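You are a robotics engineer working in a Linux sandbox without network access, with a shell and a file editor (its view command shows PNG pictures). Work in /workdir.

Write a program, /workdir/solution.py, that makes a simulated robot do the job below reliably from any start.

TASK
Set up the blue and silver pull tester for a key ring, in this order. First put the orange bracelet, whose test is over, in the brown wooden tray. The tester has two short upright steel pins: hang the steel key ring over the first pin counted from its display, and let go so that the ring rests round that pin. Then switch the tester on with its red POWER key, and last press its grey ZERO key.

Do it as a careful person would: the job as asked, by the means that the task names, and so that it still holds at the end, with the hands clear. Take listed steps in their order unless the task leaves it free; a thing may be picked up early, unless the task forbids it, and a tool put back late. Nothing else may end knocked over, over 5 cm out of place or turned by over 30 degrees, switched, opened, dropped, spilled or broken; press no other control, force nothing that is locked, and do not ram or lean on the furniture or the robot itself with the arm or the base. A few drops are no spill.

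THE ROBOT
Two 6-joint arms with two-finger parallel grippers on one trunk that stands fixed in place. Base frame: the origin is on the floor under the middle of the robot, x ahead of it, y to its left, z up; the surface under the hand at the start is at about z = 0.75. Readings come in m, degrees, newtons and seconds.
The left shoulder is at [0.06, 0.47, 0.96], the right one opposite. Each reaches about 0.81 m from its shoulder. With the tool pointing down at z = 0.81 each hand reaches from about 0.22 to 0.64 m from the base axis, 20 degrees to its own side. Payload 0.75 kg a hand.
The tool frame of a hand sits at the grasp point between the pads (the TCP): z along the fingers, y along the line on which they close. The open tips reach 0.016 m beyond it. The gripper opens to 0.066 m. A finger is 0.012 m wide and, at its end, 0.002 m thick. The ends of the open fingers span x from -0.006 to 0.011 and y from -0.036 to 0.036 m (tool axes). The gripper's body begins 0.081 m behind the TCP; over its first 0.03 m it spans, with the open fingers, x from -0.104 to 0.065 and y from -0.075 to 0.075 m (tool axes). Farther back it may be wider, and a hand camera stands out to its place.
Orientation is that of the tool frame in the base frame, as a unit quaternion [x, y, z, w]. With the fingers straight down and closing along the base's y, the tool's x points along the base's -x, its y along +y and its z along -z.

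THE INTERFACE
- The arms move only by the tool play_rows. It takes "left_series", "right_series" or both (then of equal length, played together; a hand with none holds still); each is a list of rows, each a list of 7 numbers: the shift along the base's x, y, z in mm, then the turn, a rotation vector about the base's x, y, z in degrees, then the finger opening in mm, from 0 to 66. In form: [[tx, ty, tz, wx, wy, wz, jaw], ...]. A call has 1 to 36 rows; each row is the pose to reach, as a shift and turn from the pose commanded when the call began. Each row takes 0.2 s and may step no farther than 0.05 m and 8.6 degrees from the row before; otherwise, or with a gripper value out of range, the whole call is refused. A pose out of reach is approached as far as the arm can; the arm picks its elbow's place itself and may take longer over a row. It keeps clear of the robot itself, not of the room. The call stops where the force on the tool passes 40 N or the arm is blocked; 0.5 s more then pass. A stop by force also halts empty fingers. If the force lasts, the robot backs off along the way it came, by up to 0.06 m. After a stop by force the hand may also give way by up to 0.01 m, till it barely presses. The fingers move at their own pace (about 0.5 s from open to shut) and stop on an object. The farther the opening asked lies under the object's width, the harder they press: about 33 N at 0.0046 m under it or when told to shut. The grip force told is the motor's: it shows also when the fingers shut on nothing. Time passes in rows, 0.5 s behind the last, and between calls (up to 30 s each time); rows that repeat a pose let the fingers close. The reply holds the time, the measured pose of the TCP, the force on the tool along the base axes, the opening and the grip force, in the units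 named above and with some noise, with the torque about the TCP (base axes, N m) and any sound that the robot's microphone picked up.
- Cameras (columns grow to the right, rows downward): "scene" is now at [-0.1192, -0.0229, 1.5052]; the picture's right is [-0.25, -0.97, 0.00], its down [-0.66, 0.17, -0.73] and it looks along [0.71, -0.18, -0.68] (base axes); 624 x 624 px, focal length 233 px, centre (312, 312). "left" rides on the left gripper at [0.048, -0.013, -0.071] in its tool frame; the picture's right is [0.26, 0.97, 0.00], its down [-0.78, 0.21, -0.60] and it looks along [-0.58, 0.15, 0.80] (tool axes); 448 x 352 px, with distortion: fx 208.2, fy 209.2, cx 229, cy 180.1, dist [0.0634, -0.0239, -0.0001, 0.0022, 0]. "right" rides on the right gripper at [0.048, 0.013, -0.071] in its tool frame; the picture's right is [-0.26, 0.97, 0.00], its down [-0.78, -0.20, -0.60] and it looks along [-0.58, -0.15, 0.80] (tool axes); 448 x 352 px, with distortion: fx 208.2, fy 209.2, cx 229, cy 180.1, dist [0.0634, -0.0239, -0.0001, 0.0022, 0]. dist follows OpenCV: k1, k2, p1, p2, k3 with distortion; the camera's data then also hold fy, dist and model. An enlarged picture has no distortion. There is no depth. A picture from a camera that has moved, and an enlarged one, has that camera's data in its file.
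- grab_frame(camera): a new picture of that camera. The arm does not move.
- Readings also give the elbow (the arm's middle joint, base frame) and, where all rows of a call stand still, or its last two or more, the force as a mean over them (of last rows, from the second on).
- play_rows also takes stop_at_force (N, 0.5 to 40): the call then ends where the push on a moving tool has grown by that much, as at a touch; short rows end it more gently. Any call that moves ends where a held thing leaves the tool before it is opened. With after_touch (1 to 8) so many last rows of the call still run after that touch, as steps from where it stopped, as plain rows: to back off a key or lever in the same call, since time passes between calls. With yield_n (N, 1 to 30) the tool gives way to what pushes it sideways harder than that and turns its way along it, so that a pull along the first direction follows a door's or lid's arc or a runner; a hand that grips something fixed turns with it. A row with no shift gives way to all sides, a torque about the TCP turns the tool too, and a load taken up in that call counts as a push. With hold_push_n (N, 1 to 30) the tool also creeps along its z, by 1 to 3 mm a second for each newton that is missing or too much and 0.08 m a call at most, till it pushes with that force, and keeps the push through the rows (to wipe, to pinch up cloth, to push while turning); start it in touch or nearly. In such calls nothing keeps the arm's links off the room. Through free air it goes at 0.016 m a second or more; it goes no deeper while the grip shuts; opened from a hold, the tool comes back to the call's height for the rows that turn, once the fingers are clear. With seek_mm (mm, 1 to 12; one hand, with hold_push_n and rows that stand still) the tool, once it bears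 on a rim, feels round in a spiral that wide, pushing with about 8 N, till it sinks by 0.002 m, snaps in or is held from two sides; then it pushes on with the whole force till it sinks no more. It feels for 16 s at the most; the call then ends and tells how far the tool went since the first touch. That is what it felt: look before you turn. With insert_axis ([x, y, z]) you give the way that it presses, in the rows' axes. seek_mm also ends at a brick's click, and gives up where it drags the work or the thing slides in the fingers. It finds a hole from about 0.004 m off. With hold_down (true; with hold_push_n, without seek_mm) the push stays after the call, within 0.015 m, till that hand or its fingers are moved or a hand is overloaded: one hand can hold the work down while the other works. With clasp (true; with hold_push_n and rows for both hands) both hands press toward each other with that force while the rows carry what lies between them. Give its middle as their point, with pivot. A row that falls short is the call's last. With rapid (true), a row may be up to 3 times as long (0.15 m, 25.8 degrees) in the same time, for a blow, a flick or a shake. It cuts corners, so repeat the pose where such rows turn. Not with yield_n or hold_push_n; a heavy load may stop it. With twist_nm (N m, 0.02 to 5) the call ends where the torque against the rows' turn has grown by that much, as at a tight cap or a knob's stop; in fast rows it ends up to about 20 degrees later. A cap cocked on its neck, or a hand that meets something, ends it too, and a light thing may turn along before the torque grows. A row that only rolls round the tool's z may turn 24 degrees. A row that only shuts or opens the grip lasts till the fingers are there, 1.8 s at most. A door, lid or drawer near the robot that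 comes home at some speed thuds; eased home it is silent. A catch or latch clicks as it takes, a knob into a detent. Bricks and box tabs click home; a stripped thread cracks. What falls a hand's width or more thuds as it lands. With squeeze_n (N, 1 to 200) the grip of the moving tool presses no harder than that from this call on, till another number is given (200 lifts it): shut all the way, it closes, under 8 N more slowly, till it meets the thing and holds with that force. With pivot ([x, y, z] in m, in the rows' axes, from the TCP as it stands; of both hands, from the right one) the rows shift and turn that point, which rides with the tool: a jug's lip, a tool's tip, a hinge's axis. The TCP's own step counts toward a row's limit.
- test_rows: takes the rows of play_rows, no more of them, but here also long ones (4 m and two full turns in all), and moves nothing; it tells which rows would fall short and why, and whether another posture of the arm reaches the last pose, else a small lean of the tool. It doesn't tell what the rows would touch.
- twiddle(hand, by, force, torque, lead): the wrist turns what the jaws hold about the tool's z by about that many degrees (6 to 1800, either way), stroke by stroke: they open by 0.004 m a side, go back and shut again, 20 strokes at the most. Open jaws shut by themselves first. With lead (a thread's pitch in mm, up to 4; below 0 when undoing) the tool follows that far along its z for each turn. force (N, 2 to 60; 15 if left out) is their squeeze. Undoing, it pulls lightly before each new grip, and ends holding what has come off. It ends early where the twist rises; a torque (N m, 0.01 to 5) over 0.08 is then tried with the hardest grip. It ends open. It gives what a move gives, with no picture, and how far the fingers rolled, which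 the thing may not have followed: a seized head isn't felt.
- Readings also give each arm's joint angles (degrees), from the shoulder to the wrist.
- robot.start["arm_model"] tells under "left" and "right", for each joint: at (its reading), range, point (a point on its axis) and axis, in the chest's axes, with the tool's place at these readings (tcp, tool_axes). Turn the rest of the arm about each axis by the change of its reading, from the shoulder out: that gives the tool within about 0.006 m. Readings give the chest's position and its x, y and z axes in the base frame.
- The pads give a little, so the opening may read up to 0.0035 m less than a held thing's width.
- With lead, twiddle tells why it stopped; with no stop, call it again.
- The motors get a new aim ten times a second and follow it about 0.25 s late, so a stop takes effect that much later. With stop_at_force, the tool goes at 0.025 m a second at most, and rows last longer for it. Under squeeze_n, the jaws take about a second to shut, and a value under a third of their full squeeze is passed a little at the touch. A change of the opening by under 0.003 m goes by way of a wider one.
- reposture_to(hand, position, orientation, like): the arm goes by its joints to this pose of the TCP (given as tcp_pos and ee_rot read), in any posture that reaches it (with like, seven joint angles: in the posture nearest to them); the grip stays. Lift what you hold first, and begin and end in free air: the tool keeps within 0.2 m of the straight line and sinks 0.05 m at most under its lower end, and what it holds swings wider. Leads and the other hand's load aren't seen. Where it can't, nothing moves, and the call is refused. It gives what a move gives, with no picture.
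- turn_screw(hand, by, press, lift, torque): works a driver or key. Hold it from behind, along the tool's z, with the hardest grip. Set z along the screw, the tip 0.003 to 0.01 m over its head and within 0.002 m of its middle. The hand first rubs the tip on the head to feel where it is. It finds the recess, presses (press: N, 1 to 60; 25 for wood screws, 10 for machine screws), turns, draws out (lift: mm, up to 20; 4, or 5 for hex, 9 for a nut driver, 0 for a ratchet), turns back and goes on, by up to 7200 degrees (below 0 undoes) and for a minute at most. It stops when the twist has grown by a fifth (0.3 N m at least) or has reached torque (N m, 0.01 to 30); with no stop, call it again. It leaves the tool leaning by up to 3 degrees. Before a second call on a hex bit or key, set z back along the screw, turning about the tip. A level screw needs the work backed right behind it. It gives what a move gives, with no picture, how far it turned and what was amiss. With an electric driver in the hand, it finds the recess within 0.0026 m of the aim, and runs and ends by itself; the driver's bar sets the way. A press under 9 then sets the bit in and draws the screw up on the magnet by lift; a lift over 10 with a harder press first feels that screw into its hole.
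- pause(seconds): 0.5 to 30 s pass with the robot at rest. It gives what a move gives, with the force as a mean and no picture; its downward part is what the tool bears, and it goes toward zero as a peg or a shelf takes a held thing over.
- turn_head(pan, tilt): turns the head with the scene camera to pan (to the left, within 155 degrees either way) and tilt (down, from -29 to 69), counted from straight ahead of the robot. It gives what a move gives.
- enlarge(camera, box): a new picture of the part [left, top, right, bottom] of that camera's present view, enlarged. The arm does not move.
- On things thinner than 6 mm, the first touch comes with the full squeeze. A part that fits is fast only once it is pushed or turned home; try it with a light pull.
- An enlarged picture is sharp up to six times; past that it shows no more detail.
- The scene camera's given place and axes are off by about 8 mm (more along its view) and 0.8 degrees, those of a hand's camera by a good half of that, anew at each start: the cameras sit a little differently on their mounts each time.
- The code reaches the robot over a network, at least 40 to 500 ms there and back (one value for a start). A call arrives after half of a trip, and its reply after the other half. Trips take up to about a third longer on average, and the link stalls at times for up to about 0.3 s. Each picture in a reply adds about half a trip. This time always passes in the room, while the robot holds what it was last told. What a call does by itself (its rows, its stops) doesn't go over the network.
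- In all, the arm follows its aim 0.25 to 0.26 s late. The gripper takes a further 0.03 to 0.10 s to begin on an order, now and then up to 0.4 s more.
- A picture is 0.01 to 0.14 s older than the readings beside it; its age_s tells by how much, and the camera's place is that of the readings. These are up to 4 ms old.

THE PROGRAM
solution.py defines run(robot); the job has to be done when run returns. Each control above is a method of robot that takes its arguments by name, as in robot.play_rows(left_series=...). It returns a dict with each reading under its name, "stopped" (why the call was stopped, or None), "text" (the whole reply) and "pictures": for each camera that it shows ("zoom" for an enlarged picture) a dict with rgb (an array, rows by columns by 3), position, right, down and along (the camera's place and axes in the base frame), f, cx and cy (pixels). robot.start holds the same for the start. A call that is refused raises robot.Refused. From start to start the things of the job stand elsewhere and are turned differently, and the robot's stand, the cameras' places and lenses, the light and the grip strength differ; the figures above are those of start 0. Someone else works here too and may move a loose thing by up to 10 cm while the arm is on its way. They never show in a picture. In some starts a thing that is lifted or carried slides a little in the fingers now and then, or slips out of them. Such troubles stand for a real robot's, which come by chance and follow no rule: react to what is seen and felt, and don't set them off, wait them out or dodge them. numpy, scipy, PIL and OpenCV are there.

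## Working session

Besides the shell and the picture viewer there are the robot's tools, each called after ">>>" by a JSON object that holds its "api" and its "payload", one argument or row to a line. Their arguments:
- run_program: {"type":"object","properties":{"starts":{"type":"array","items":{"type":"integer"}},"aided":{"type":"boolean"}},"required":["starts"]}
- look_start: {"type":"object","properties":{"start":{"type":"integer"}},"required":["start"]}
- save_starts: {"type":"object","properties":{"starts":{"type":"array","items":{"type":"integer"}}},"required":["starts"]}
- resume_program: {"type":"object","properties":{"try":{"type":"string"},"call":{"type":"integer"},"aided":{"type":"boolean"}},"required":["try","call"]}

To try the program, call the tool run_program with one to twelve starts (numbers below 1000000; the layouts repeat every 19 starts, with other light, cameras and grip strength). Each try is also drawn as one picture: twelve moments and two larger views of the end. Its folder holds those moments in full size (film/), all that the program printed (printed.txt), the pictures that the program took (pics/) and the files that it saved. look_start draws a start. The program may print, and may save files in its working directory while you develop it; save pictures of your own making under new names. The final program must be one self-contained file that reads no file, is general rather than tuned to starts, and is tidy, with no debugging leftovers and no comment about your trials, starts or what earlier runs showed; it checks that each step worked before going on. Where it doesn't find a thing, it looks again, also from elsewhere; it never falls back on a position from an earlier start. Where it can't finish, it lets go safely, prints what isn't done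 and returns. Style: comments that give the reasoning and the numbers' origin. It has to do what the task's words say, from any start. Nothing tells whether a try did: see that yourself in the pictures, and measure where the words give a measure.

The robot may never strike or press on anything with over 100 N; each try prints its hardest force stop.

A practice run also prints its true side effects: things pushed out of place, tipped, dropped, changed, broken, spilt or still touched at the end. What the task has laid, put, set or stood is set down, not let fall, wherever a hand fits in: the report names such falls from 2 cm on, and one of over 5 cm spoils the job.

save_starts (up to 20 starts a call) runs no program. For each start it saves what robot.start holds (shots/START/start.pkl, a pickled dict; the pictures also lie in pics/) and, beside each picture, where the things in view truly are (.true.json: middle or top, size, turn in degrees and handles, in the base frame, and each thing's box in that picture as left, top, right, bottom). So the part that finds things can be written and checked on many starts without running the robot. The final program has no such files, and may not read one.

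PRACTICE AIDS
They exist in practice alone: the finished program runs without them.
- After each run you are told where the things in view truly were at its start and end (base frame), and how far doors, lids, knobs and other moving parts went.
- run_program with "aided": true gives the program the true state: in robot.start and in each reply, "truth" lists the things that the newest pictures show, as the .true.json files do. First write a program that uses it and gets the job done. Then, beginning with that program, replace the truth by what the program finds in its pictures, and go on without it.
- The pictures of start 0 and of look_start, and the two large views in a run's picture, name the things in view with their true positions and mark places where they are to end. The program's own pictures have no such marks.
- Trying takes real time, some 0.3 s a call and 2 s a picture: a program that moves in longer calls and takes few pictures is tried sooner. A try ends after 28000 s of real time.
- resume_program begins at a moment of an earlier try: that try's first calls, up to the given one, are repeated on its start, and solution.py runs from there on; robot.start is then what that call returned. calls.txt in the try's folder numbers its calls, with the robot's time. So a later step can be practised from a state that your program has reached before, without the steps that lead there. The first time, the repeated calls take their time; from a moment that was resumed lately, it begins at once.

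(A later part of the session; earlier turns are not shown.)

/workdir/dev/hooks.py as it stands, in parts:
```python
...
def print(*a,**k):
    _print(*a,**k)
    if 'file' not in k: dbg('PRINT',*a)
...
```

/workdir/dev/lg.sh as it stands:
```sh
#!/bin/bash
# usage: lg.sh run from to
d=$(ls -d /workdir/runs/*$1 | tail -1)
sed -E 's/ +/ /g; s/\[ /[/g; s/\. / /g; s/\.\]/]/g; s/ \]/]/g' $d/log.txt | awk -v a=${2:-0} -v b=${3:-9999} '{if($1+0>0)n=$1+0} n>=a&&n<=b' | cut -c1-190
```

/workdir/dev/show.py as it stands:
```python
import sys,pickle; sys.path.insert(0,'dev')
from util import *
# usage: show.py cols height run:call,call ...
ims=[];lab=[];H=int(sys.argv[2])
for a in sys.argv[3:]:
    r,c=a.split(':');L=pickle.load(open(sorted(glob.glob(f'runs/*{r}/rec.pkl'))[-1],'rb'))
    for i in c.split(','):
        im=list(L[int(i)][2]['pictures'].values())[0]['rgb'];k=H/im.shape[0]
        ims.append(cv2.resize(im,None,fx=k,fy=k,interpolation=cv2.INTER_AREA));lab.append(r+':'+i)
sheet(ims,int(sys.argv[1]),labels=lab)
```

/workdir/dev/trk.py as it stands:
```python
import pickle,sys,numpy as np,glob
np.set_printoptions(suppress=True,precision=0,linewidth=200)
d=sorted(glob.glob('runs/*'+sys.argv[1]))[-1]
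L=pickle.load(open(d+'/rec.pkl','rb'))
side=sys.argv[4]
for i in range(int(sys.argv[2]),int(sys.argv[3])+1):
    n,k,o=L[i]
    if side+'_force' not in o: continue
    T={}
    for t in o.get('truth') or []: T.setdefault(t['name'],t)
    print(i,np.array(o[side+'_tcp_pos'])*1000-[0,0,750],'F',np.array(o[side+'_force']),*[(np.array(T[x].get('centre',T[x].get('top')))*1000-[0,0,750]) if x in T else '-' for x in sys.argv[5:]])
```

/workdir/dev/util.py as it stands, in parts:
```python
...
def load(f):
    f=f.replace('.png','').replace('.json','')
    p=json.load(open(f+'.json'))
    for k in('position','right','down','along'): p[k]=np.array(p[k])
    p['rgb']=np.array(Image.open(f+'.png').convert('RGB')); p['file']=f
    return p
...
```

View /workdir/pics/m.png

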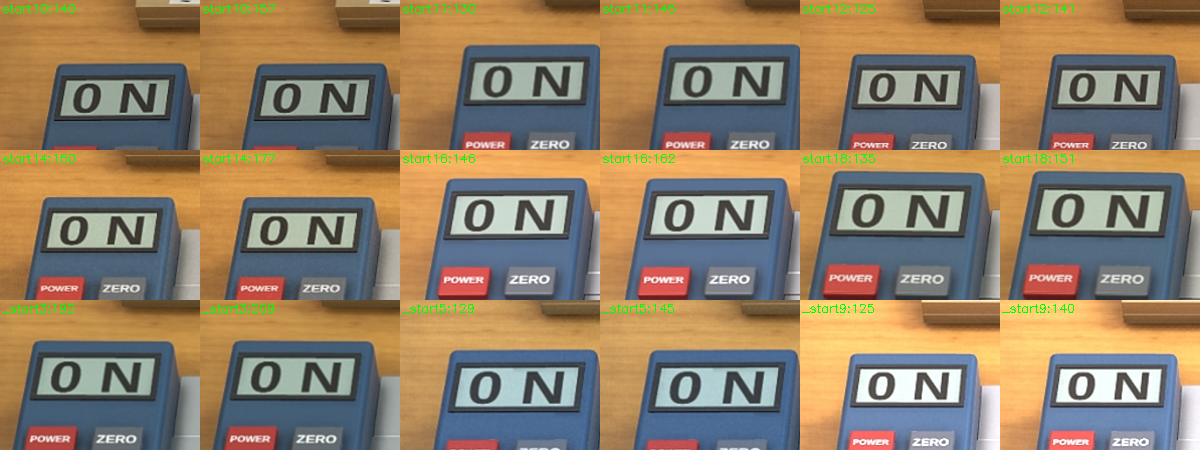

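>>> {"api": "run_program", "payload": {
  "starts": [19,20,21,22,23,25,27,32,34,36],
  "aided": true
}}

```text
start 19: the program ran to its end; ended at 223 s after 160 calls; force stops 0; side effects: none; picture: runs/018_start19/film.png
truly, at the start (base frame, m): orange bracelet middle [0.328, -0.331, 0.759], turned -5.0 degrees; wooden tray top [0.665, -0.38, 0.754], turned -90.0 degrees; large key ring middle [0.367, 0.013, 0.752], turned 179.0 degrees; tester pins top [0.475, -0.02, 0.768], turned -90.0 degrees; tester power key middle [0.451, 0.102, 0.798], slid to -0.0 (shut 0.0, open 0.002); tester zero key middle [0.451, 0.07, 0.798], slid to -0.0 (shut 0.0, open 0.002); counter clear key middle [0.456, -0.264, 0.787], slid to -0.0 (shut 0.0, open 0.002); counter add key middle [0.456, -0.296, 0.787], slid to -0.0 (shut 0.0, open 0.002); tester slide middle [0.475, -0.103, 0.789], slid to -0.0 (shut 0.0, open 0.045); tally counter middle [0.47, -0.28, 0.767], turned -90.0 degrees; black buckle middle [0.478, -0.416, 0.754], turned -20.0 degrees; fuser plunger middle [0.55, 0.23, 0.886], slid to -0.0 (shut 0.0, open 0.022); black buckle tongue middle [0.472, -0.432, 0.754], turned -20.0 degrees; jig slider middle [0.635, -0.1, 0.783], slid to 0.0 (shut 0.0, open 0.08); tan zip pull middle [0.59, -0.387, 0.759], turned -96.0 degrees; bracelet jig middle [0.635, -0.08, 0.784], turned -90.0 degrees
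truly, at the end (base frame, m): orange bracelet middle [0.69, -0.352, 0.764], turned -69.0 degrees; wooden tray top [0.665, -0.38, 0.754], turned -90.0 degrees; large key ring middle [0.477, -0.011, 0.77], turned 178.0 degrees; tester pins top [0.475, -0.02, 0.768], turned -90.0 degrees; tester power key middle [0.451, 0.102, 0.798], slid to -0.0 (shut 0.0, open 0.002); tester zero key middle [0.451, 0.07, 0.798], slid to -0.0 (shut 0.0, open 0.002); order card middle [0.26, 0.6, 0.75], turned -86.0 degrees; rubber stamp middle [0.45, 0.54, 0.789], turned -80.0 degrees; ink pad middle [0.38, 0.68, 0.757], turned -90.0 degrees; red bead middle [0.636, 0.597, 0.897], turned -90.0 degrees; black buckle tongue middle [0.472, -0.432, 0.754], turned -20.0 degrees; black bead middle [0.627, 0.694, 0.897], turned -90.0 degrees; black buckle middle [0.478, -0.416, 0.754], turned -20.0 degrees; blotted order slip middle [0.485, 0.7, 0.751], its own corners [[0.451, 0.765, 0.75], [0.444, 0.638, 0.75], [0.52, 0.635, 0.75], [0.526, 0.761, 0.751]], 100% lying open; length of olive paracord middle [0.428, -0.743, 0.752]; length of olive paracord middle [0.479, -0.705, 0.752]
truly, parts that move: tester power key slides from 0 (shut) to 2 (open) mm: -0 at the start, -0 to 1.5 on the way, -0 at the end; tester zero key slides from 0 (shut) to 2 (open) mm: -0 at the start, -0 to 1.5 on the way, -0 at the end; counter clear key slides from 0 (shut) to 2 (open) mm: -0 at the start, -0 to -0 on the way, -0 at the end; counter add key slides from 0 (shut) to 2 (open) mm: -0 at the start, -0 to -0 on the way, -0 at the end; tester slide slides from 0 (shut) to 45 (open) mm: -0 at the start, -0 to -0 on the way, -0 at the end; fuser plunger slides from 0 (shut) to 22 (open) mm: -0 at the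 start, -0 to -0 on the way, -0 at the end; jig slider slides from 0 (shut) to 80 (open) mm: 0 at the start, 0 to 0 on the way, 0 at the end; black buckle left prong turns from 0 (shut) to 11 (open) degrees: -0 at the start, -0 to -0 on the way, -0 at the end
All four steps are done.

start 20: the program ran to its end; ended at 347 s after 216 calls; force stops 0; side effects: none; picture: runs/018_start20/film.png
truly, at the start (base frame, m): orange bracelet middle [0.239, -0.16, 0.759], turned 168.0 degrees; wooden tray top [0.715, -0.28, 0.754], turned -90.0 degrees; large key ring middle [0.256, 0.122, 0.752], turned -133.0 degrees; tester pins top [0.525, 0.08, 0.768], turned -90.0 degrees; tester power key middle [0.501, 0.202, 0.798], slid to -0.0 (shut 0.0, open 0.002); tester zero key middle [0.501, 0.17, 0.798], slid to -0.0 (shut 0.0, open 0.002); tester slide middle [0.525, -0.003, 0.789], slid to -0.0 (shut 0.0, open 0.045); counter clear key middle [0.506, -0.164, 0.787], slid to -0.0 (shut 0.0, open 0.002); counter add key middle [0.506, -0.196, 0.787], slid to -0.0 (shut 0.0, open 0.002); tally counter middle [0.52, -0.18, 0.767], turned -90.0 degrees; black buckle middle [0.528, -0.316, 0.754], turned -20.0 degrees; fuser plunger middle [0.6, 0.33, 0.886], slid to -0.0 (shut 0.0, open 0.022); jig slider middle [0.685, 0.0, 0.783], slid to 0.0 (shut 0.0, open 0.08); bracelet jig middle [0.685, 0.02, 0.784], turned -90.0 degrees
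truly, at the end (base frame, m): orange bracelet middle [0.745, -0.258, 0.764], turned 41.0 degrees; wooden tray top [0.715, -0.28, 0.754], turned -90.0 degrees; large key ring middle [0.524, 0.094, 0.77], turned -3.0 degrees; tester pins top [0.525, 0.08, 0.768], turned -90.0 degrees; tester power key middle [0.501, 0.202, 0.798], slid to -0.0 (shut 0.0, open 0.002); tester zero key middle [0.501, 0.17, 0.798], slid to -0.0 (shut 0.0, open 0.002); order card middle [0.31, 0.7, 0.75], turned -86.0 degrees; rubber stamp middle [0.5, 0.64, 0.789], turned -80.0 degrees; length of olive paracord middle [0.466, -0.663, 0.752]; length of olive paracord middle [0.478, -0.643, 0.752]; lighter button middle [0.348, -0.786, 0.755], slid to -0.0 (shut 0.0, open 0.004); yellow lighter middle [0.313, -0.795, 0.756], turned -177.0 degrees; blue zip pull middle [0.485, 0.388, 0.754], turned -85.0 degrees; ink pad middle [0.43, 0.78, 0.757], turned -90.0 degrees; length of olive paracord middle [0.529, -0.605, 0.752]; fuser plunger middle [0.6, 0.33, 0.886], slid to -0.0 (shut 0.0, open 0.022)
truly, parts that move: tester power key slides from 0 (shut) to 2 (open) mm: -0 at the start, -0 to 1.5 on the way, -0 at the end; tester zero key slides from 0 (shut) to 2 (open) mm: -0 at the start, -0 to 1.5 on the way, -0 at the end; tester slide slides from 0 (shut) to 45 (open) mm: -0 at the start, -0 to -0 on the way, -0 at the end; counter clear key slides from 0 (shut) to 2 (open) mm: -0 at the start, -0 to -0 on the way, -0 at the end; counter add key slides from 0 (shut) to 2 (open) mm: -0 at the start, -0 to -0 on the way, -0 at the end; fuser plunger slides from 0 (shut) to 22 (open) mm: -0 at the start, -0 to -0 on the way, -0 at the end; jig slider slides from 0 (shut) to 80 (open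) mm: 0 at the start, 0 to 0 on the way, 0 at the end; fuser power key slides from 0 (shut) to 2 (open) mm: -0 at the start, -0 to -0 on the way, -0 at the end
Trouble: stopped in row 4 (left hand): the held thing left the tool; the commanded pose is now the measured one
All four steps are done.

start 21: the program ran to its end; ended at 242 s after 161 calls; force stops 0; side effects: none; picture: runs/018_start21/film.png
truly, at the start (base frame, m): orange bracelet middle [0.263, -0.217, 0.759], turned 136.0 degrees; wooden tray top [0.715, -0.28, 0.754], turned -90.0 degrees; tester pins top [0.525, 0.08, 0.768], turned -90.0 degrees; tester power key middle [0.501, 0.202, 0.798], slid to -0.0 (shut 0.0, open 0.002); tester zero key middle [0.501, 0.17, 0.798], slid to -0.0 (shut 0.0, open 0.002); counter clear key middle [0.506, -0.164, 0.787], slid to -0.0 (shut 0.0, open 0.002); counter add key middle [0.506, -0.196, 0.787], slid to -0.0 (shut 0.0, open 0.002); tally counter middle [0.52, -0.18, 0.767], turned -90.0 degrees; tester slide middle [0.525, -0.003, 0.789], slid to -0.0 (shut 0.0, open 0.045); fuser plunger middle [0.6, 0.33, 0.886], slid to -0.0 (shut 0.0, open 0.022); black buckle middle [0.528, -0.316, 0.754], turned -20.0 degrees; blue zip pull middle [0.485, 0.388, 0.754], turned -85.0 degrees; tan zip pull middle [0.64, -0.287, 0.759], turned -96.0 degrees
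truly, at the end (base frame, m): orange bracelet middle [0.745, -0.248, 0.764], turned 21.0 degrees; wooden tray top [0.715, -0.28, 0.754], turned -90.0 degrees; large key ring middle [0.529, 0.093, 0.77], turned -93.0 degrees; tester pins top [0.525, 0.08, 0.768], turned -90.0 degrees; tester power key middle [0.501, 0.202, 0.798], slid to -0.0 (shut 0.0, open 0.002); tester zero key middle [0.501, 0.17, 0.798], slid to -0.0 (shut 0.0, open 0.002); order card middle [0.31, 0.7, 0.75], turned -86.0 degrees; rubber stamp middle [0.5, 0.64, 0.789], turned -80.0 degrees; length of olive paracord middle [0.466, -0.663, 0.752]; length of olive paracord middle [0.478, -0.643, 0.752]; fuser power key middle [0.57, 0.475, 0.792], slid to -0.0 (shut 0.0, open 0.002); lighter button middle [0.348, -0.786, 0.755], slid to -0.0 (shut 0.0, open 0.004); blue zip pull middle [0.485, 0.388, 0.754], turned -85.0 degrees; yellow lighter middle [0.313, -0.795, 0.756], turned -177.0 degrees; ink pad middle [0.43, 0.78, 0.757], turned -90.0 degrees; fuser plunger middle [0.6, 0.33, 0.886], slid to -0.0 (shut 0.0, open 0.022)
truly, parts that move: tester power key slides from 0 (shut) to 2 (open) mm: -0 at the start, -0 to 1.5 on the way, -0 at the end; tester zero key slides from 0 (shut) to 2 (open) mm: -0 at the start, -0 to 1.5 on the way, -0 at the end; counter clear key slides from 0 (shut) to 2 (open) mm: -0 at the start, -0 to -0 on the way, -0 at the end; counter add key slides from 0 (shut) to 2 (open) mm: -0 at the start, -0 to -0 on the way, -0 at the end; tester slide slides from 0 (shut) to 45 (open) mm: -0 at the start, -0 to -0 on the way, -0 at the end; fuser plunger slides from 0 (shut) to 22 (open) mm: -0 at the start, -0 to -0 on the way, -0 at the end; fuser power key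 slides from 0 (shut) to 2 (open) mm: -0 at the start, -0 to -0 on the way, -0 at the end; jig slider slides from 0 (shut) to 80 (open) mm: 0 at the start, 0 to 0 on the way, 0 at the end
All four steps are done.

start 22: the program ran to its end; ended at 333 s after 199 calls; force stops 0; side effects: tray was pushed out of place; picture: runs/018_start22/film.png
truly, at the start (base frame, m): orange bracelet middle [0.32, -0.182, 0.759], turned -26.0 degrees; wooden tray top [0.715, -0.28, 0.754], turned -90.0 degrees; large key ring middle [0.234, 0.084, 0.752], turned -8.0 degrees; tester pins top [0.525, 0.08, 0.768], turned -90.0 degrees; tester power key middle [0.501, 0.202, 0.798], slid to -0.0 (shut 0.0, open 0.002); tester zero key middle [0.501, 0.17, 0.798], slid to -0.0 (shut 0.0, open 0.002); counter clear key middle [0.506, -0.164, 0.787], slid to -0.0 (shut 0.0, open 0.002); tester slide middle [0.525, -0.003, 0.789], slid to -0.0 (shut 0.0, open 0.045); counter add key middle [0.506, -0.196, 0.787], slid to -0.0 (shut 0.0, open 0.002); tally counter middle [0.52, -0.18, 0.767], turned -90.0 degrees; fuser plunger middle [0.6, 0.33, 0.886], slid to -0.0 (shut 0.0, open 0.022); black buckle middle [0.528, -0.316, 0.754], turned -20.0 degrees; jig slider middle [0.685, 0.0, 0.783], slid to 0.0 (shut 0.0, open 0.08); blue zip pull middle [0.485, 0.388, 0.754], turned -85.0 degrees; bracelet jig middle [0.685, 0.02, 0.784], turned -90.0 degrees
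truly, at the end (base frame, m): orange bracelet middle [0.646, -0.315, 0.775], turned -70.0 degrees; wooden tray top [0.574, -0.323, 0.76], turned -96.0 degrees; large key ring middle [0.234, 0.084, 0.752], turned -8.0 degrees; tester pins top [0.525, 0.08, 0.768], turned -90.0 degrees; tester power key middle [0.501, 0.202, 0.798], slid to -0.0 (shut 0.0, open 0.002); tester zero key middle [0.501, 0.17, 0.798], slid to -0.0 (shut 0.0, open 0.002); order card middle [0.31, 0.7, 0.75], turned -86.0 degrees; rubber stamp middle [0.5, 0.64, 0.789], turned -80.0 degrees; length of olive paracord middle [0.478, -0.643, 0.752]; length of olive paracord middle [0.466, -0.663, 0.752]; fuser power key middle [0.57, 0.475, 0.792], slid to -0.0 (shut 0.0, open 0.002); ink pad middle [0.43, 0.78, 0.757], turned -90.0 degrees; blue zip pull middle [0.485, 0.388, 0.754], turned -85.0 degrees; lighter button middle [0.348, -0.786, 0.755], slid to -0.0 (shut 0.0, open 0.004); yellow lighter middle [0.313, -0.795, 0.756], turned -177.0 degrees; length of olive paracord middle [0.53, -0.604, 0.752]
truly, parts that move: tester power key slides from 0 (shut) to 2 (open) mm: -0 at the start, -0 to -0 on the way, -0 at the end; tester zero key slides from 0 (shut) to 2 (open) mm: -0 at the start, -0 to -0 on the way, -0 at the end; counter clear key slides from 0 (shut) to 2 (open) mm: -0 at the start, -0 to -0 on the way, -0 at the end; tester slide slides from 0 (shut) to 45 (open) mm: -0 at the start, -0 to -0 on the way, -0 at the end; counter add key slides from 0 (shut) to 2 (open) mm: -0 at the start, -0 to -0 on the way, -0 at the end; fuser plunger slides from 0 (shut) to 22 (open) mm: -0 at the start, -0 to -0 on the way, -0 at the end; jig slider slides from 0 (shut) to 80 (open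) mm: 0 at the start, 0 to 0 on the way, 0 at the end; fuser power key slides from 0 (shut) to 2 (open) mm: -0 at the start, -0 to -0 on the way, -0 at the end
Trouble: the tray is no longer where it was
Trouble: the tray is not seen
Trouble: the fingers do not get down beside the bracelet
Trouble: the fingers do not get down beside the bracelet
Trouble: the fingers do not get down beside the bracelet
Trouble: the tray is not seen
Not done: put the bracelet in the tray; hang the ring over the first pin; switch the tester on; press ZERO

start 23: the program ran to its end; ended at 361 s after 253 calls; force stops 0; side effects: none; picture: runs/018_start23/film.png
truly, at the start (base frame, m): orange bracelet middle [0.354, -0.247, 0.759], turned 109.0 degrees; wooden tray top [0.665, -0.28, 0.754], turned -90.0 degrees; large key ring middle [0.242, 0.044, 0.752], turned -35.0 degrees; tester pins top [0.475, 0.08, 0.768], turned -90.0 degrees; tester power key middle [0.451, 0.202, 0.798], slid to -0.0 (shut 0.0, open 0.002); tester zero key middle [0.451, 0.17, 0.798], slid to -0.0 (shut 0.0, open 0.002); fuser plunger middle [0.55, 0.33, 0.886], slid to -0.0 (shut 0.0, open 0.022); tester slide middle [0.475, -0.003, 0.789], slid to -0.0 (shut 0.0, open 0.045); blue zip pull middle [0.435, 0.388, 0.754], turned -85.0 degrees; counter clear key middle [0.456, -0.164, 0.787], slid to -0.0 (shut 0.0, open 0.002); cord end fuser middle [0.55, 0.4, 0.813], turned -90.0 degrees; counter add key middle [0.456, -0.196, 0.787], slid to -0.0 (shut 0.0, open 0.002); tally counter middle [0.47, -0.18, 0.767], turned -90.0 degrees; fuser power key middle [0.52, 0.475, 0.792], slid to -0.0 (shut 0.0, open 0.002); jig slider middle [0.635, 0.0, 0.783], slid to 0.0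 (shut 0.0, open 0.08); bracelet jig middle [0.635, 0.02, 0.784], turned -90.0 degrees
truly, at the end (base frame, m): orange bracelet middle [0.694, -0.246, 0.764], turned 55.0 degrees; wooden tray top [0.664, -0.279, 0.754], turned -90.0 degrees; large key ring middle [0.479, 0.093, 0.77], turned 43.0 degrees; tester pins top [0.475, 0.08, 0.768], turned -90.0 degrees; tester power key middle [0.451, 0.202, 0.798], slid to -0.0 (shut 0.0, open 0.002); tester zero key middle [0.451, 0.17, 0.798], slid to -0.0 (shut 0.0, open 0.002); rubber stamp middle [0.45, 0.64, 0.789], turned -80.0 degrees; order card middle [0.26, 0.7, 0.75], turned -86.0 degrees; fuser power key middle [0.52, 0.475, 0.792], slid to -0.0 (shut 0.0, open 0.002); length of olive paracord middle [0.428, -0.643, 0.752]; length of olive paracord middle [0.416, -0.663, 0.752]; blue zip pull middle [0.435, 0.388, 0.754], turned -85.0 degrees; fuser plunger middle [0.55, 0.33, 0.886], slid to -0.0 (shut 0.0, open 0.022); ink pad middle [0.38, 0.78, 0.757], turned -90.0 degrees; length of olive paracord middle [0.479, -0.605, 0.752]; lighter button middle [0.298, -0.786, 0.755], slid to -0.0 (shut 0.0, open 0.004)
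truly, parts that move: tester power key slides from 0 (shut) to 2 (open) mm: -0 at the start, -0 to 1.5 on the way, -0 at the end; tester zero key slides from 0 (shut) to 2 (open) mm: -0 at the start, -0 to 1.5 on the way, -0 at the end; fuser plunger slides from 0 (shut) to 22 (open) mm: -0 at the start, -0 to -0 on the way, -0 at the end; tester slide slides from 0 (shut) to 45 (open) mm: -0 at the start, -0 to -0 on the way, -0 at the end; counter clear key slides from 0 (shut) to 2 (open) mm: -0 at the start, -0 to -0 on the way, -0 at the end; counter add key slides from 0 (shut) to 2 (open) mm: -0 at the start, -0 to -0 on the way, -0 at the end; fuser power key slides from 0 (shut) to 2 (open) mm: -0 at the start, -0 to -0 on the way, -0 at the end; jig slider slides from 0 (shut) to 80 (open) mm: 0 at the start, 0 to 0 on the way, 0 at the end
Trouble: stopped in row 5 (left hand): the held thing left the tool; the commanded pose is now the measured one
Trouble: stopped in row 4 (left hand): the held thing left the tool; the commanded pose is now the measured one
Trouble: stopped in row 8 (left hand): the held thing left the tool; the commanded pose is now the measured one
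All four steps are done.

start 25: the program ran to its end; ended at 218 s after 167 calls; force stops 0; side effects: none; picture: runs/018_start25/film.png
truly, at the start (base frame, m): orange bracelet middle [0.246, -0.1, 0.759], turned 127.0 degrees; wooden tray top [0.665, -0.33, 0.754], turned -90.0 degrees; tester pins top [0.475, 0.03, 0.768], turned -90.0 degrees; tester power key middle [0.451, 0.152, 0.798], slid to -0.0 (shut 0.0, open 0.002); tester zero key middle [0.451, 0.12, 0.798], slid to -0.0 (shut 0.0, open 0.002); tester slide middle [0.475, -0.053, 0.789], slid to -0.0 (shut 0.0, open 0.045); counter clear key middle [0.456, -0.214, 0.787], slid to -0.0 (shut 0.0, open 0.002); counter add key middle [0.456, -0.246, 0.787], slid to -0.0 (shut 0.0, open 0.002); tally counter middle [0.47, -0.23, 0.767], turned -90.0 degrees; fuser plunger middle [0.55, 0.28, 0.886], slid to -0.0 (shut 0.0, open 0.022); jig slider middle [0.635, -0.05, 0.783], slid to 0.0 (shut 0.0, open 0.08); black buckle middle [0.478, -0.366, 0.754], turned -20.0 degrees; bracelet jig middle [0.635, -0.03, 0.784], turned -90.0 degrees; black buckle tongue middle [0.472, -0.382, 0.754], turned -20.0 degrees; blue zip pull middle [0.435, 0.338, 0.754], turned -85.0 degrees; tan zip pull middle [0.59, -0.337, 0.759], turned -96.0 degrees
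truly, at the end (base frame, m): orange bracelet middle [0.696, -0.293, 0.764], turned 7.0 degrees; wooden tray top [0.664, -0.329, 0.754], turned -90.0 degrees; large key ring middle [0.478, 0.042, 0.77], turned 176.0 degrees; tester pins top [0.475, 0.03, 0.768], turned -90.0 degrees; tester power key middle [0.451, 0.152, 0.798], slid to -0.0 (shut 0.0, open 0.002); tester zero key middle [0.451, 0.12, 0.798], slid to -0.0 (shut 0.0, open 0.002); rubber stamp middle [0.45, 0.59, 0.789], turned -80.0 degrees; order card middle [0.26, 0.65, 0.75], turned -86.0 degrees; ink pad middle [0.38, 0.73, 0.757], turned -90.0 degrees; fuser power key middle [0.52, 0.425, 0.792], slid to -0.0 (shut 0.0, open 0.002); length of olive paracord middle [0.428, -0.693, 0.752]; length of olive paracord middle [0.416, -0.713, 0.752]; red bead middle [0.636, 0.647, 0.897], turned -90.0 degrees; length of olive paracord middle [0.479, -0.655, 0.752]; blue zip pull middle [0.435, 0.338, 0.754], turned -85.0 degrees; fuser plunger middle [0.55, 0.28, 0.886], slid to -0.0 (shut 0.0, open 0.022)
truly, parts that move: tester power key slides from 0 (shut) to 2 (open) mm: -0 at the start, -0 to 1.5 on the way, -0 at the end; tester zero key slides from 0 (shut) to 2 (open) mm: -0 at the start, -0 to 1.5 on the way, -0 at the end; tester slide slides from 0 (shut) to 45 (open) mm: -0 at the start, -0 to -0 on the way, -0 at the end; counter clear key slides from 0 (shut) to 2 (open) mm: -0 at the start, -0 to -0 on the way, -0 at the end; counter add key slides from 0 (shut) to 2 (open) mm: -0 at the start, -0 to -0 on the way, -0 at the end; fuser plunger slides from 0 (shut) to 22 (open) mm: -0 at the start, -0 to -0 on the way, -0 at the end; jig slider slides from 0 (shut) to 80 (open) mm: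 0 at the start, 0 to 0 on the way, 0 at the end; fuser power key slides from 0 (shut) to 2 (open) mm: -0 at the start, -0 to -0 on the way, -0 at the end
All four steps are done.

start 27: the program ran to its end; ended at 235 s after 141 calls; force stops 0; side effects: none; picture: runs/018_start27/film.png
truly, at the start (base frame, m): orange bracelet middle [0.274, -0.168, 0.759], turned -44.0 degrees; wooden tray top [0.665, -0.23, 0.754], turned -90.0 degrees; large key ring middle [0.335, 0.251, 0.752], turned 4.0 degrees; tester pins top [0.475, 0.13, 0.768], turned -90.0 degrees; tester power key middle [0.451, 0.252, 0.798], slid to -0.0 (shut 0.0, open 0.002); tester zero key middle [0.451, 0.22, 0.798], slid to -0.0 (shut 0.0, open 0.002); fuser plunger middle [0.55, 0.38, 0.886], slid to -0.0 (shut 0.0, open 0.022); tester slide middle [0.475, 0.047, 0.789], slid to -0.0 (shut 0.0, open 0.045); counter clear key middle [0.456, -0.114, 0.787], slid to -0.0 (shut 0.0, open 0.002); counter add key middle [0.456, -0.146, 0.787], slid to -0.0 (shut 0.0, open 0.002); blue zip pull middle [0.435, 0.438, 0.754], turned -85.0 degrees; tally counter middle [0.47, -0.13, 0.767], turned -90.0 degrees; cord end fuser middle [0.55, 0.45, 0.813], turned -90.0 degrees; jig slider middle [0.635, 0.05, 0.783], slid to 0.0 (shut 0.0, open 0.08); bracelet jig middle [0.635, 0.07, 0.784], turned -90.0 degrees; fuser power key middle [0.52, 0.525, 0.792], slid to -0.0 (shut 0.0, open 0.002)
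truly, at the end (base frame, m): orange bracelet middle [0.695, -0.196, 0.764], turned -137.0 degrees; wooden tray top [0.665, -0.23, 0.754], turned -90.0 degrees; large key ring middle [0.479, 0.144, 0.77], turned -3.0 degrees; tester pins top [0.475, 0.13, 0.768], turned -90.0 degrees; tester power key middle [0.451, 0.252, 0.798], slid to -0.0 (shut 0.0, open 0.002); tester zero key middle [0.451, 0.22, 0.798], slid to -0.0 (shut 0.0, open 0.002); rubber stamp middle [0.45, 0.69, 0.789], turned -80.0 degrees; fuser power key middle [0.52, 0.525, 0.792], slid to -0.0 (shut 0.0, open 0.002); fuser plunger middle [0.55, 0.38, 0.886], slid to -0.0 (shut 0.0, open 0.022); length of olive paracord middle [0.416, -0.613, 0.752]; length of olive paracord middle [0.428, -0.593, 0.752]; blue zip pull middle [0.435, 0.438, 0.754], turned -85.0 degrees; order card middle [0.26, 0.75, 0.75], turned -86.0 degrees; lighter button middle [0.298, -0.736, 0.755], slid to -0.0 (shut 0.0, open 0.004); yellow lighter middle [0.263, -0.745, 0.756], turned -177.0 degrees; length of olive paracord middle [0.479, -0.555, 0.752]
truly, parts that move: tester power key slides from 0 (shut) to 2 (open) mm: -0 at the start, -0 to 1.5 on the way, -0 at the end; tester zero key slides from 0 (shut) to 2 (open) mm: -0 at the start, -0 to 1.5 on the way, -0 at the end; fuser plunger slides from 0 (shut) to 22 (open) mm: -0 at the start, -0 to -0 on the way, -0 at the end; tester slide slides from 0 (shut) to 45 (open) mm: -0 at the start, -0 to -0 on the way, -0 at the end; counter clear key slides from 0 (shut) to 2 (open) mm: -0 at the start, -0 to -0 on the way, -0 at the end; counter add key slides from 0 (shut) to 2 (open) mm: -0 at the start, -0 to -0 on the way, -0 at the end; jig slider slides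 from 0 (shut) to 80 (open) mm: 0 at the start, 0 to 0 on the way, 0 at the end; fuser power key slides from 0 (shut) to 2 (open) mm: -0 at the start, -0 to -0 on the way, -0 at the end
All four steps are done.

start 32: the program ran to its end; ended at 207 s after 152 calls; force stops 0; side effects: none; picture: runs/018_start32/film.png
truly, at the start (base frame, m): orange bracelet middle [0.251, -0.023, 0.759], turned -110.0 degrees; wooden tray top [0.715, -0.28, 0.754], turned -90.0 degrees; large key ring middle [0.363, 0.205, 0.752], turned -60.0 degrees; tester pins top [0.525, 0.08, 0.768], turned -90.0 degrees; tester power key middle [0.501, 0.202, 0.798], slid to -0.0 (shut 0.0, open 0.002); tester zero key middle [0.501, 0.17, 0.798], slid to -0.0 (shut 0.0, open 0.002); tester slide middle [0.525, -0.003, 0.789], slid to -0.0 (shut 0.0, open 0.045); fuser plunger middle [0.6, 0.33, 0.886], slid to -0.0 (shut 0.0, open 0.022); counter clear key middle [0.506, -0.164, 0.787], slid to -0.0 (shut 0.0, open 0.002); counter add key middle [0.506, -0.196, 0.787], slid to -0.0 (shut 0.0, open 0.002); tally counter middle [0.52, -0.18, 0.767], turned -90.0 degrees; blue zip pull middle [0.485, 0.388, 0.754], turned -85.0 degrees; cord end fuser middle [0.6, 0.4, 0.813], turned -90.0 degrees; fuser power key middle [0.57, 0.475, 0.792], slid to -0.0 (shut 0.0, open 0.002); jig slider middle [0.685, 0.0, 0.783], slid to 0.0 (shut 0.0, open 0.08); black buckle middle [0.528, -0.316, 0.754], turned -20.0 degrees
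truly, at the end (base frame, m): orange bracelet middle [0.745, -0.248, 0.764], turned 148.0 degrees; wooden tray top [0.714, -0.28, 0.754], turned -90.0 degrees; large key ring middle [0.524, 0.092, 0.77], turned -47.0 degrees; tester pins top [0.525, 0.08, 0.768], turned -90.0 degrees; tester power key middle [0.501, 0.202, 0.798], slid to -0.0 (shut 0.0, open 0.002); tester zero key middle [0.501, 0.17, 0.798], slid to -0.0 (shut 0.0, open 0.002); order card middle [0.31, 0.7, 0.75], turned -86.0 degrees; rubber stamp middle [0.5, 0.64, 0.789], turned -80.0 degrees; fuser power key middle [0.57, 0.475, 0.792], slid to -0.0 (shut 0.0, open 0.002); length of olive paracord middle [0.466, -0.663, 0.752]; length of olive paracord middle [0.478, -0.643, 0.752]; blue zip pull middle [0.485, 0.388, 0.754], turned -85.0 degrees; lighter button middle [0.348, -0.786, 0.755], slid to -0.0 (shut 0.0, open 0.004); fuser plunger middle [0.6, 0.33, 0.886], slid to -0.0 (shut 0.0, open 0.022); yellow lighter middle [0.313, -0.795, 0.756], turned -177.0 degrees; ink pad middle [0.43, 0.78, 0.757], turned -90.0 degrees
truly, parts that move: tester power key slides from 0 (shut) to 2 (open) mm: -0 at the start, -0 to 1.5 on the way, -0 at the end; tester zero key slides from 0 (shut) to 2 (open) mm: -0 at the start, -0 to 1.5 on the way, -0 at the end; tester slide slides from 0 (shut) to 45 (open) mm: -0 at the start, -0 to -0 on the way, -0 at the end; fuser plunger slides from 0 (shut) to 22 (open) mm: -0 at the start, -0 to -0 on the way, -0 at the end; counter clear key slides from 0 (shut) to 2 (open) mm: -0 at the start, -0 to -0 on the way, -0 at the end; counter add key slides from 0 (shut) to 2 (open) mm: -0 at the start, -0 to -0 on the way, -0 at the end; fuser power key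 slides from 0 (shut) to 2 (open) mm: -0 at the start, -0 to -0 on the way, -0 at the end; jig slider slides from 0 (shut) to 80 (open) mm: 0 at the start, 0 to 0 on the way, 0 at the end
All four steps are done.

start 34: the program ran to its end; ended at 206 s after 155 calls; force stops 0; side effects: none; picture: runs/018_start34/film.png
truly, at the start (base frame, m): orange bracelet middle [0.315, -0.075, 0.759], turned -49.0 degrees; wooden tray top [0.665, -0.33, 0.754], turned -90.0 degrees; large key ring middle [0.331, 0.041, 0.752], turned 42.0 degrees; tester pins top [0.475, 0.03, 0.768], turned -90.0 degrees; tester power key middle [0.451, 0.152, 0.798], slid to -0.0 (shut 0.0, open 0.002); tester zero key middle [0.451, 0.12, 0.798], slid to -0.0 (shut 0.0, open 0.002); fuser plunger middle [0.55, 0.28, 0.886], slid to -0.0 (shut 0.0, open 0.022); tester slide middle [0.475, -0.053, 0.789], slid to -0.0 (shut 0.0, open 0.045); counter clear key middle [0.456, -0.214, 0.787], slid to -0.0 (shut 0.0, open 0.002); counter add key middle [0.456, -0.246, 0.787], slid to -0.0 (shut 0.0, open 0.002); blue zip pull middle [0.435, 0.338, 0.754], turned -85.0 degrees; tally counter middle [0.47, -0.23, 0.767], turned -90.0 degrees; cord end fuser middle [0.55, 0.35, 0.813], turned -90.0 degrees; fuser power key middle [0.52, 0.425, 0.792], slid to -0.0 (shut 0.0, open 0.002); jig slider middle [0.635, -0.05, 0.783], slid to 0.0 (shut 0.0, open 0.08); black buckle middle [0.478, -0.366, 0.754], turned -20.0 degrees
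truly, at the end (base frame, m): orange bracelet middle [0.687, -0.299, 0.764], turned -119.0 degrees; wooden tray top [0.665, -0.33, 0.754], turned -90.0 degrees; large key ring middle [0.478, 0.044, 0.77], turned 42.0 degrees; tester pins top [0.475, 0.03, 0.768], turned -90.0 degrees; tester power key middle [0.451, 0.152, 0.798], slid to -0.0 (shut 0.0, open 0.002); tester zero key middle [0.451, 0.12, 0.798], slid to -0.0 (shut 0.0, open 0.002); rubber stamp middle [0.45, 0.59, 0.789], turned -80.0 degrees; order card middle [0.26, 0.65, 0.75], turned -86.0 degrees; ink pad middle [0.38, 0.73, 0.757], turned -90.0 degrees; fuser power key middle [0.52, 0.425, 0.792], slid to -0.0 (shut 0.0, open 0.002); length of olive paracord middle [0.428, -0.693, 0.752]; length of olive paracord middle [0.416, -0.713, 0.752]; length of olive paracord middle [0.48, -0.654, 0.752]; blue zip pull middle [0.435, 0.338, 0.754], turned -85.0 degrees; fuser plunger middle [0.55, 0.28, 0.886], slid to -0.0 (shut 0.0, open 0.022); blotted order slip middle [0.485, 0.75, 0.751], its own corners [[0.45, 0.815, 0.75], [0.444, 0.689, 0.75], [0.52, 0.685, 0.75], [0.526, 0.811, 0.751]], 100% lying open
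truly, parts that move: tester power key slides from 0 (shut) to 2 (open) mm: -0 at the start, -0 to 1.5 on the way, -0 at the end; tester zero key slides from 0 (shut) to 2 (open) mm: -0 at the start, -0 to 1.5 on the way, -0 at the end; fuser plunger slides from 0 (shut) to 22 (open) mm: -0 at the start, -0 to -0 on the way, -0 at the end; tester slide slides from 0 (shut) to 45 (open) mm: -0 at the start, -0 to -0 on the way, -0 at the end; counter clear key slides from 0 (shut) to 2 (open) mm: -0 at the start, -0 to -0 on the way, -0 at the end; counter add key slides from 0 (shut) to 2 (open) mm: -0 at the start, -0 to -0 on the way, -0 at the end; fuser power key slides from 0 (shut) to 2 (open) mm: -0 at the start, -0 to -0 on the way, -0 at the end; jig slider slides from 0 (shut) to 80 (open) mm: 0 at the start, 0 to 0 on the way, 0 at the end
All four steps are done.

start 36: the program ran to its end; ended at 205 s after 156 calls; force stops 0; side effects: none; picture: runs/018_start36/film.png
truly, at the start (base frame, m): orange bracelet middle [0.352, -0.083, 0.759], turned -144.0 degrees; wooden tray top [0.715, -0.28, 0.754], turned -90.0 degrees; large key ring middle [0.222, 0.029, 0.752], turned -35.0 degrees; tester pins top [0.525, 0.08, 0.768], turned -90.0 degrees; tester power key middle [0.501, 0.202, 0.798], slid to -0.0 (shut 0.0, open 0.002); tester zero key middle [0.501, 0.17, 0.798], slid to -0.0 (shut 0.0, open 0.002); fuser plunger middle [0.6, 0.33, 0.886], slid to -0.0 (shut 0.0, open 0.022); blue zip pull middle [0.485, 0.388, 0.754], turned -85.0 degrees; cord end fuser middle [0.6, 0.4, 0.813], turned -90.0 degrees; tester slide middle [0.525, -0.003, 0.789], slid to -0.0 (shut 0.0, open 0.045); fuser power key middle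 [0.57, 0.475, 0.792], slid to -0.0 (shut 0.0, open 0.002); counter clear key middle [0.506, -0.164, 0.787], slid to -0.0 (shut 0.0, open 0.002); counter add key middle [0.506, -0.196, 0.787], slid to -0.0 (shut 0.0, open 0.002); tally counter middle [0.52, -0.18, 0.767], turned -90.0 degrees; bracelet jig middle [0.685, 0.02, 0.784], turned -90.0 degrees; jig slider middle [0.685, 0.0, 0.783], slid to 0.0 (shut 0.0, open 0.08)
truly, at the end (base frame, m): orange bracelet middle [0.743, -0.257, 0.764], turned 164.0 degrees; wooden tray top [0.715, -0.279, 0.754], turned -90.0 degrees; large key ring middle [0.527, 0.092, 0.77], turned 42.0 degrees; tester pins top [0.525, 0.08, 0.768], turned -90.0 degrees; tester power key middle [0.501, 0.202, 0.798], slid to -0.0 (shut 0.0, open 0.002); tester zero key middle [0.501, 0.17, 0.798], slid to -0.0 (shut 0.0, open 0.002); order card middle [0.31, 0.7, 0.75], turned -86.0 degrees; rubber stamp middle [0.5, 0.64, 0.789], turned -80.0 degrees; length of olive paracord middle [0.478, -0.643, 0.752]; length of olive paracord middle [0.466, -0.663, 0.752]; fuser power key middle [0.57, 0.475, 0.792], slid to -0.0 (shut 0.0, open 0.002); blue zip pull middle [0.485, 0.388, 0.754], turned -85.0 degrees; ink pad middle [0.43, 0.78, 0.757], turned -90.0 degrees; lighter button middle [0.348, -0.786, 0.755], slid to -0.0 (shut 0.0, open 0.004); yellow lighter middle [0.313, -0.795, 0.756], turned -177.0 degrees; fuser plunger middle [0.6, 0.33, 0.886], slid to -0.0 (shut 0.0, open 0.022)
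truly, parts that move: tester power key slides from 0 (shut) to 2 (open) mm: -0 at the start, -0 to 1.5 on the way, -0 at the end; tester zero key slides from 0 (shut) to 2 (open) mm: -0 at the start, -0 to 1.5 on the way, -0 at the end; fuser plunger slides from 0 (shut) to 22 (open) mm: -0 at the start, -0 to -0 on the way, -0 at the end; tester slide slides from 0 (shut) to 45 (open) mm: -0 at the start, -0 to -0 on the way, -0 at the end; fuser power key slides from 0 (shut) to 2 (open) mm: -0 at the start, -0 to -0 on the way, -0 at the end; counter clear key slides from 0 (shut) to 2 (open) mm: -0 at the start, -0 to -0 on the way, -0 at the end; counter add key slides from 0 (shut) to 2 (open) mm: -0 at the start, -0 to -0 on the way, -0 at the end; jig slider slides from 0 (shut) to 80 (open) mm: 0 at the start, 0 to 0 on the way, 0 at the end
All four steps are done.
```

```bash
cd /workdir && dev/lg.sh 018_start22 28 75 | grep -v manages | cut -c1-150| sed -E 's/\] \[[^]]*\] Fz/] Fz/'; python3 dev/trk.py 018_start22 28 60 right "wooden tray" | awk '{print $1,$(NF-2),$(NF-1),$NF}' | uniq -f1
```

```text
28 move r [295.5 -167.1 5.4] err [-0.3 -0.3 0.4] Fz 5.6 w 48.0 q [45 21 131 53 18 -91] obj [-5.6 -34.6 3.2] tilt 0
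29 move r [295.5 -167.1 3.8] err [1.6 0.7 -0] Fz 7.0 w 48.0 q [45 22 130 54 18 -91] obj [-6.7 -32.8 5.2] tilt 0
30 move r [295.5 -167.1 1.8] err [1.9 0.5 1.7] Fz 9.7 w 47.7 q [45 21 131 56 17 -93] obj [-5.8 -32.6 5.5] tilt 0
31 push 2.0 [297.4 -166.5 3.6] Fz 10.0 obj [-5.8 -32.7 5.4] tilt 0
32 push 2.0 [297.5 -166.3 3.7] Fz 18.6 obj [-6.1 -32.6 5.3] tilt 0
33 push -4.2 [297 -166.9 3.5] Fz 3.5 obj [-5.7 -32.9 5.5] tilt 0
33 touch_down 1.7 [297 -166.9 3.5]
34 grip (0,) w 7.4 [290.7 -165.9 3.1] Fz 14.4 obj [-13 -33.6 5.9] tilt 0
35 move r [295.5 -167.1 44] err [5.8 -1.3 -0.7] Fz -10.9 w 7.0 q [44 15 130 39 23 -76] obj [-13.3 -33.5 6.8] tilt 2
36 move r [348.9 -386.3 44] err [-2.1 5.3 3.3] Fz 2.1 w 7.0 q [0 9 138 40 38 -117] obj [-13.9 -32.8 5.7] tilt 2
37 move r [348.9 -386.3 44] err [-0.1 -0.7 -0.1] Fz 4.8 w 7.0 q [-1 9 138 39 37 -117] obj [-13.4 -34 6.1] tilt 2
38 move r [458.9 -347.1 50] err [1.7 -0.8 -2.5] Fz 4.2 w 7.0 q [9 19 121 32 29 -72] obj [-12.4 -34.2 6.5] tilt 3
40 move r [655.7 -295.3 54] err [0.1 -2.8 -8.5] Fz 1.9 w 7.0 q [14 47 68 6 44 -18] obj [-8.4 -32.6 7.5] tilt 3
41 move r [655.7 -295.3 40.5] err [-1 0.5 0.2] Fz 5.1 w 7.0 q [14 47 69 7 42 -18] obj [-8.9 -32.8 6.3] tilt 3
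42 move r [655.7 -295.3 35.7] err [0.3 1.3 0.7] Fz 4.4 w 7.0 q [14 48 68 7 42 -19] obj [-8.6 -32.9 6.6] tilt 3
43 move r [655.7 -295.3 31.4] err [-1.3 -0.4 -2.5] Fz 4.9 w 7.0 q [14 48 69 8 41 -19] obj [-10.1 -32.4 6.1] tilt 2
44 move r [655.7 -295.3 23.9] err [1.2 -0.6 1.5] Fz 4.9 w 7.0 q [14 49 68 7 41 -19] obj [-9.2 -32.6 6.6] tilt 3
45 move r [655.7 -295.3 20.4] err [-0.4 -0.1 0.2] Fz 5.2 w 7.0 q [14 49 69 7 40 -20] obj [-10 -32.8 6.4] tilt 3
46 move r [655.7 -295.3 15.6] err [0.2 -0.1 1.4] Fz 5.9 w 7.0 q [14 50 69 7 39 -20] obj [-9.4 -33.1 7] tilt 3
47 move r [655.7 -295.3 12.6] err [2.3 0.1 3.8] Fz 9.2 w 7.0 q [14 50 68 8 39 -20] obj [-8.6 -32.7 6.7] tilt 3
48 push -0.5 [658.2 -295.2 16.2] Fz 6.7 obj [-8.8 -32.4 6.8] tilt 3
48 touch_down 10.4 [658.2 -295.2 16.2]
49 grip (28,) w 28.2 [659.1 -295.7 16.8] Fz 0.6 obj [-6.5 -24 2.2] tilt 9
50 move r [659.1 -295.7 120] err [-1.3 -0.9 -14.8] Fz -9.1 w 28.2 q [14 43 63 6 53 -18] 
51 move r [300.1 -559.9 300.1] err [-2.4 1.8 22] Fz -8.5 w 28.2 q [-22 -21 107 0 93 -23] 
55 fit [-5.1 -0.6 0.7] 0.63
55 find_tray [726.2 -269.4 0] err [-0.1 -1.2 -4]
55 find bracelet 0.87 [669.5 -320.4 4] err [5.6 -1.4] rel [-56.7 -51]
55 find bracelet 0.83 [653.9 -314.7 18] err [-10 4.2] rel [-72.2 -45.3]
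55 bracelet_in_tray False
57 fit [-5.1 -0.6 0.7] 0.63
57 find_tray [726.2 -269.4 0] err [-0.1 -1.2 -4]
58 find bracelet 0.83 [673.3 -323.3 0] err [9.4 -4.4] rel [223.3 -323.3]
59 find bracelet 0.88 [673.3 -321.9 0] err [9.4 -3] rel [0 1.4]
61 move r [639.3 -332 120] err [0.1 -3.3 -12.2] Fz -2.0 w 48.3 q [9 55 38 9 86 -76] 
62 move r [639.3 -332 71.3] err [-3.5 -1.3 -4] Fz 4.2 w 48.3 q [10 55 46 9 78 -77] obj [15.3 -27.6 -49.3] tilt 8
63 move r [639.3 -332 71.3] err [2.7 0.9 4] Fz -0.8 w 48.3 q [10 56 43 9 79 -77] 
64 find bracelet 0.57 [664.8 -309.2 0] err [0.9 9.8] rel [-8.5 12.8]
65 move r [632.6 -299.3 33] err [-0.3 9.9 2.1] Fz 5.4 w 48.3 q [4 56 61 46 65 -102] obj [-26.1 -34.5 -17.1] tilt 8
66 move r [632.6 -299.3 33] err [0 0.6 0.9] Fz 4.7 w 48.3 q [3 56 59 45 67 -102] obj [-17.8 -32.8 -15.9] tilt 8
67 move r [632.6 -299.3 28.9] err [0 -0.6 -0.8] Fz 4.4 w 48.3 q [3 57 60 45 66 -103] obj [-16.1 -32.9 -10.1] tilt 8
68 move r [632.6 -299.3 23.1] err [0.7 0.1 1.2] Fz 4.7 w 48.3 q [2 57 60 46 66 -104] obj [-16.9 -32.3 -6.3] tilt 8
69 move r [632.6 -299.3 19.3] err [1.6 -0.8 0.1] Fz 3.9 w 48.3 q [3 58 60 46 65 -104] obj [-15.7 -31.5 -1.4] tilt 8
70 move r [632.6 -299.3 14.4] err [-2 0.7 -0.2] Fz 5.5 w 48.3 q [3 58 60 46 66 -104] obj [-16.9 -33.7 3.8] tilt 8
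71 move r [632.6 -299.3 9.9] err [1.3 -0.2 1.7] Fz 7.8 w 48.3 q [3 59 60 46 64 -105] obj [-15.6 -30.7 6.4] tilt 8
72 move r [632.6 -299.3 8.3] err [1.7 -0 3.2] Fz 4.3 w 48.3 q [3 59 60 46 65 -105] obj [-15.8 -30.3 6.5] tilt 8
73 push 3.3 [634.4 -299.1 11.4] Fz 9.0 obj [-16 -30.2 6.6] tilt 8
74 push 3.2 [634.9 -299 11.3] Fz 9.7 obj [-16 -30.8 6.7] tilt 8
75 push 3.2 [635.2 -298.6 11.2] Fz 14.9 obj [-16.2 -30.6 6.8] tilt 8
28 715. -280. 4.]
47 716. -280. 4.]
49 716. -279. 4.]
```

```bash
cd /workdir && for s in 20 23; do dev/lg.sh 018_start$s | grep -B4 STOP | cut -c1-150 | sed -E 's/\] \[[^]]*\] Fz/] Fz/'; done
```

```text
95 find ring 0.62 [425.5 103.8 40.3] err [-0.4 -1.1] rel [-1.5 2]
96 move l [492.9 112.5 64] err [-0.5 0.3 -3.6] Fz 2.0 w 28.1 q [36 42 73 12 55 -41] obj [-3 -0.5 -2.4] tilt 1
97 fit [-1.2 0.4 -1.4 -0.2 -0.2 0.1] 0.80
97 locate True [-0.1 -0.1 -0.2 -0.1 -2.6 0.7] [-5.1 3.6 -0.7] [-0.2 -0.2 0.1]
 STOPPED 98 stopped in row 4 (left hand): the held thing left the tool; the commanded pose is now the measured one
98 find ring 0.72 [379 98.6 39.2] err [-0.8 -0.7] rel [-3 5.5]
99 move l [448.8 102.1 64] err [-1.2 -0.9 -2] Fz 1.3 w 28.3 q [41 34 87 12 47 -34] obj [-5.2 -0.1 -1] tilt 0
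100 fit [-0.7 -0.3 -0.8 0.3 -0.2 0.1] 0.80
100 locate True [0.4 0.4 -0.6 -1.8 0 -1.1] [8.6 -7.3 -0.3] [0.2 -0.1 0]
 STOPPED 101 stopped in row 5 (left hand): the held thing left the tool; the commanded pose is now the measured one
--
128 push 2.0 [527.3 120.3 19.6] Fz 8.6 obj [-4.3 -0.9 0.4] tilt 180
128 touch_down 0.3 [527.3 120.3 19.6]
129 find ring 0.55 [523.9 125.6 18.3] err [-0.9 1.6] rel [-2 1.5]
130 grip (0,) w 28.3 [525.9 117.4 19.5] Fz 5.9 obj [-5.5 1.1 0.5] tilt 180
 STOPPED 131 stopped in row 4 (left hand): the held thing left the tool; the commanded pose is now the measured one
--
166 touch_down -0.4 [521.6 125.1 19.1]
167 find ring 0.48 [520.7 126.8 17.8] err [-0.1 1.9] rel [0.5 -2]
168 grip (0,) w 28.3 [526.4 126.4 19.8] Fz 5.0 obj [-1.3 1 0.2] tilt 180
169 move l [521.8 124.6 62.3] err [-4 -1.5 -6.3] Fz -7.4 w 28.3 q [34 44 70 12 57 -40] obj [-0.8 0.3 0] tilt 178
 STOPPED 170 stopped in row 8 (left hand): the held thing left the tool; the commanded pose is now the measured one
```

```bash
cd /workdir && python3 dev/trk.py 018_start20 96 99 left "large key ring"; for r in "99 102" "129 132" "167 171"; do python3 dev/trk.py 018_start23 $r left "large key ring"; done; python3 - <<'E'
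import pickle
for s,cs in ((20,(92,96)),(23,(95,99,130,168,169))):
    L=pickle.load(open(f'runs/018_start{s}/rec.pkl','rb'))
    for c in cs: print(s,c,L[c][2].get('left_grasp_force'),L[c][2].get('time_s'))
E
python3 dev/show.py 3 400 018_start22:9,55 018_start23:129 ; grep -n "find_tray" runs/018_start22/log.txt | head -3
```

```text
96 [486. 114.  72.] F [-17.  12.   2.] [485. 111.  58.]
98 [528.  98.  70.] F [ 14. -10.   1.] [543. 111.  20.]
99 [528.  98.  69.] F [-3.  2. -3.] [543. 111.  20.]
99 [436. 109.  79.] F [-12.  10.   1.] [434. 112.  61.]
101 [478.  92.  78.] F [-5.  3. -0.] [513. 130.  20.]
102 [479.  92.  78.] F [-0. -1. -1.] [513. 130.  20.]
130 [515. 125.  38.] F [ 4. -1.  6.] [513. 129.  20.]
131 [512. 131.  60.] F [ 6. -3.  0.] [509. 131.  20.]
132 [511. 132.  60.] F [-7.  4. -0.] [509. 131.  20.]
168 [516. 134.  38.] F [ 6. -0.  5.] [515. 134.  20.]
169 [507. 130.  74.] F [-0.  1. -7.] [506. 130.  56.]
170 [434. 115.  86.] F [-11.   9.   1.] [383. 131.   2.]
171 [436. 115.  86.] F [-3.  5.  3.] [383. 131.   2.]
20 92 11.7 146.7
20 96 11.0 153.8
23 95 12.2 125.1
23 99 11.8 132.6
23 130 12.1 176.8
23 168 12.8 234.2
23 169 12.2 235.6
6:8 find_tray [ 725.7 -269.9    0. ] err [ 0.4 -0.7 -4. ]
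10:10 find_tray [ 725.7 -269.9    0. ] err [ 0.4 -0.7 -4. ]
55:55 find_tray [ 726.2 -269.4    0. ] err [-0.1 -1.2 -4. ]
```

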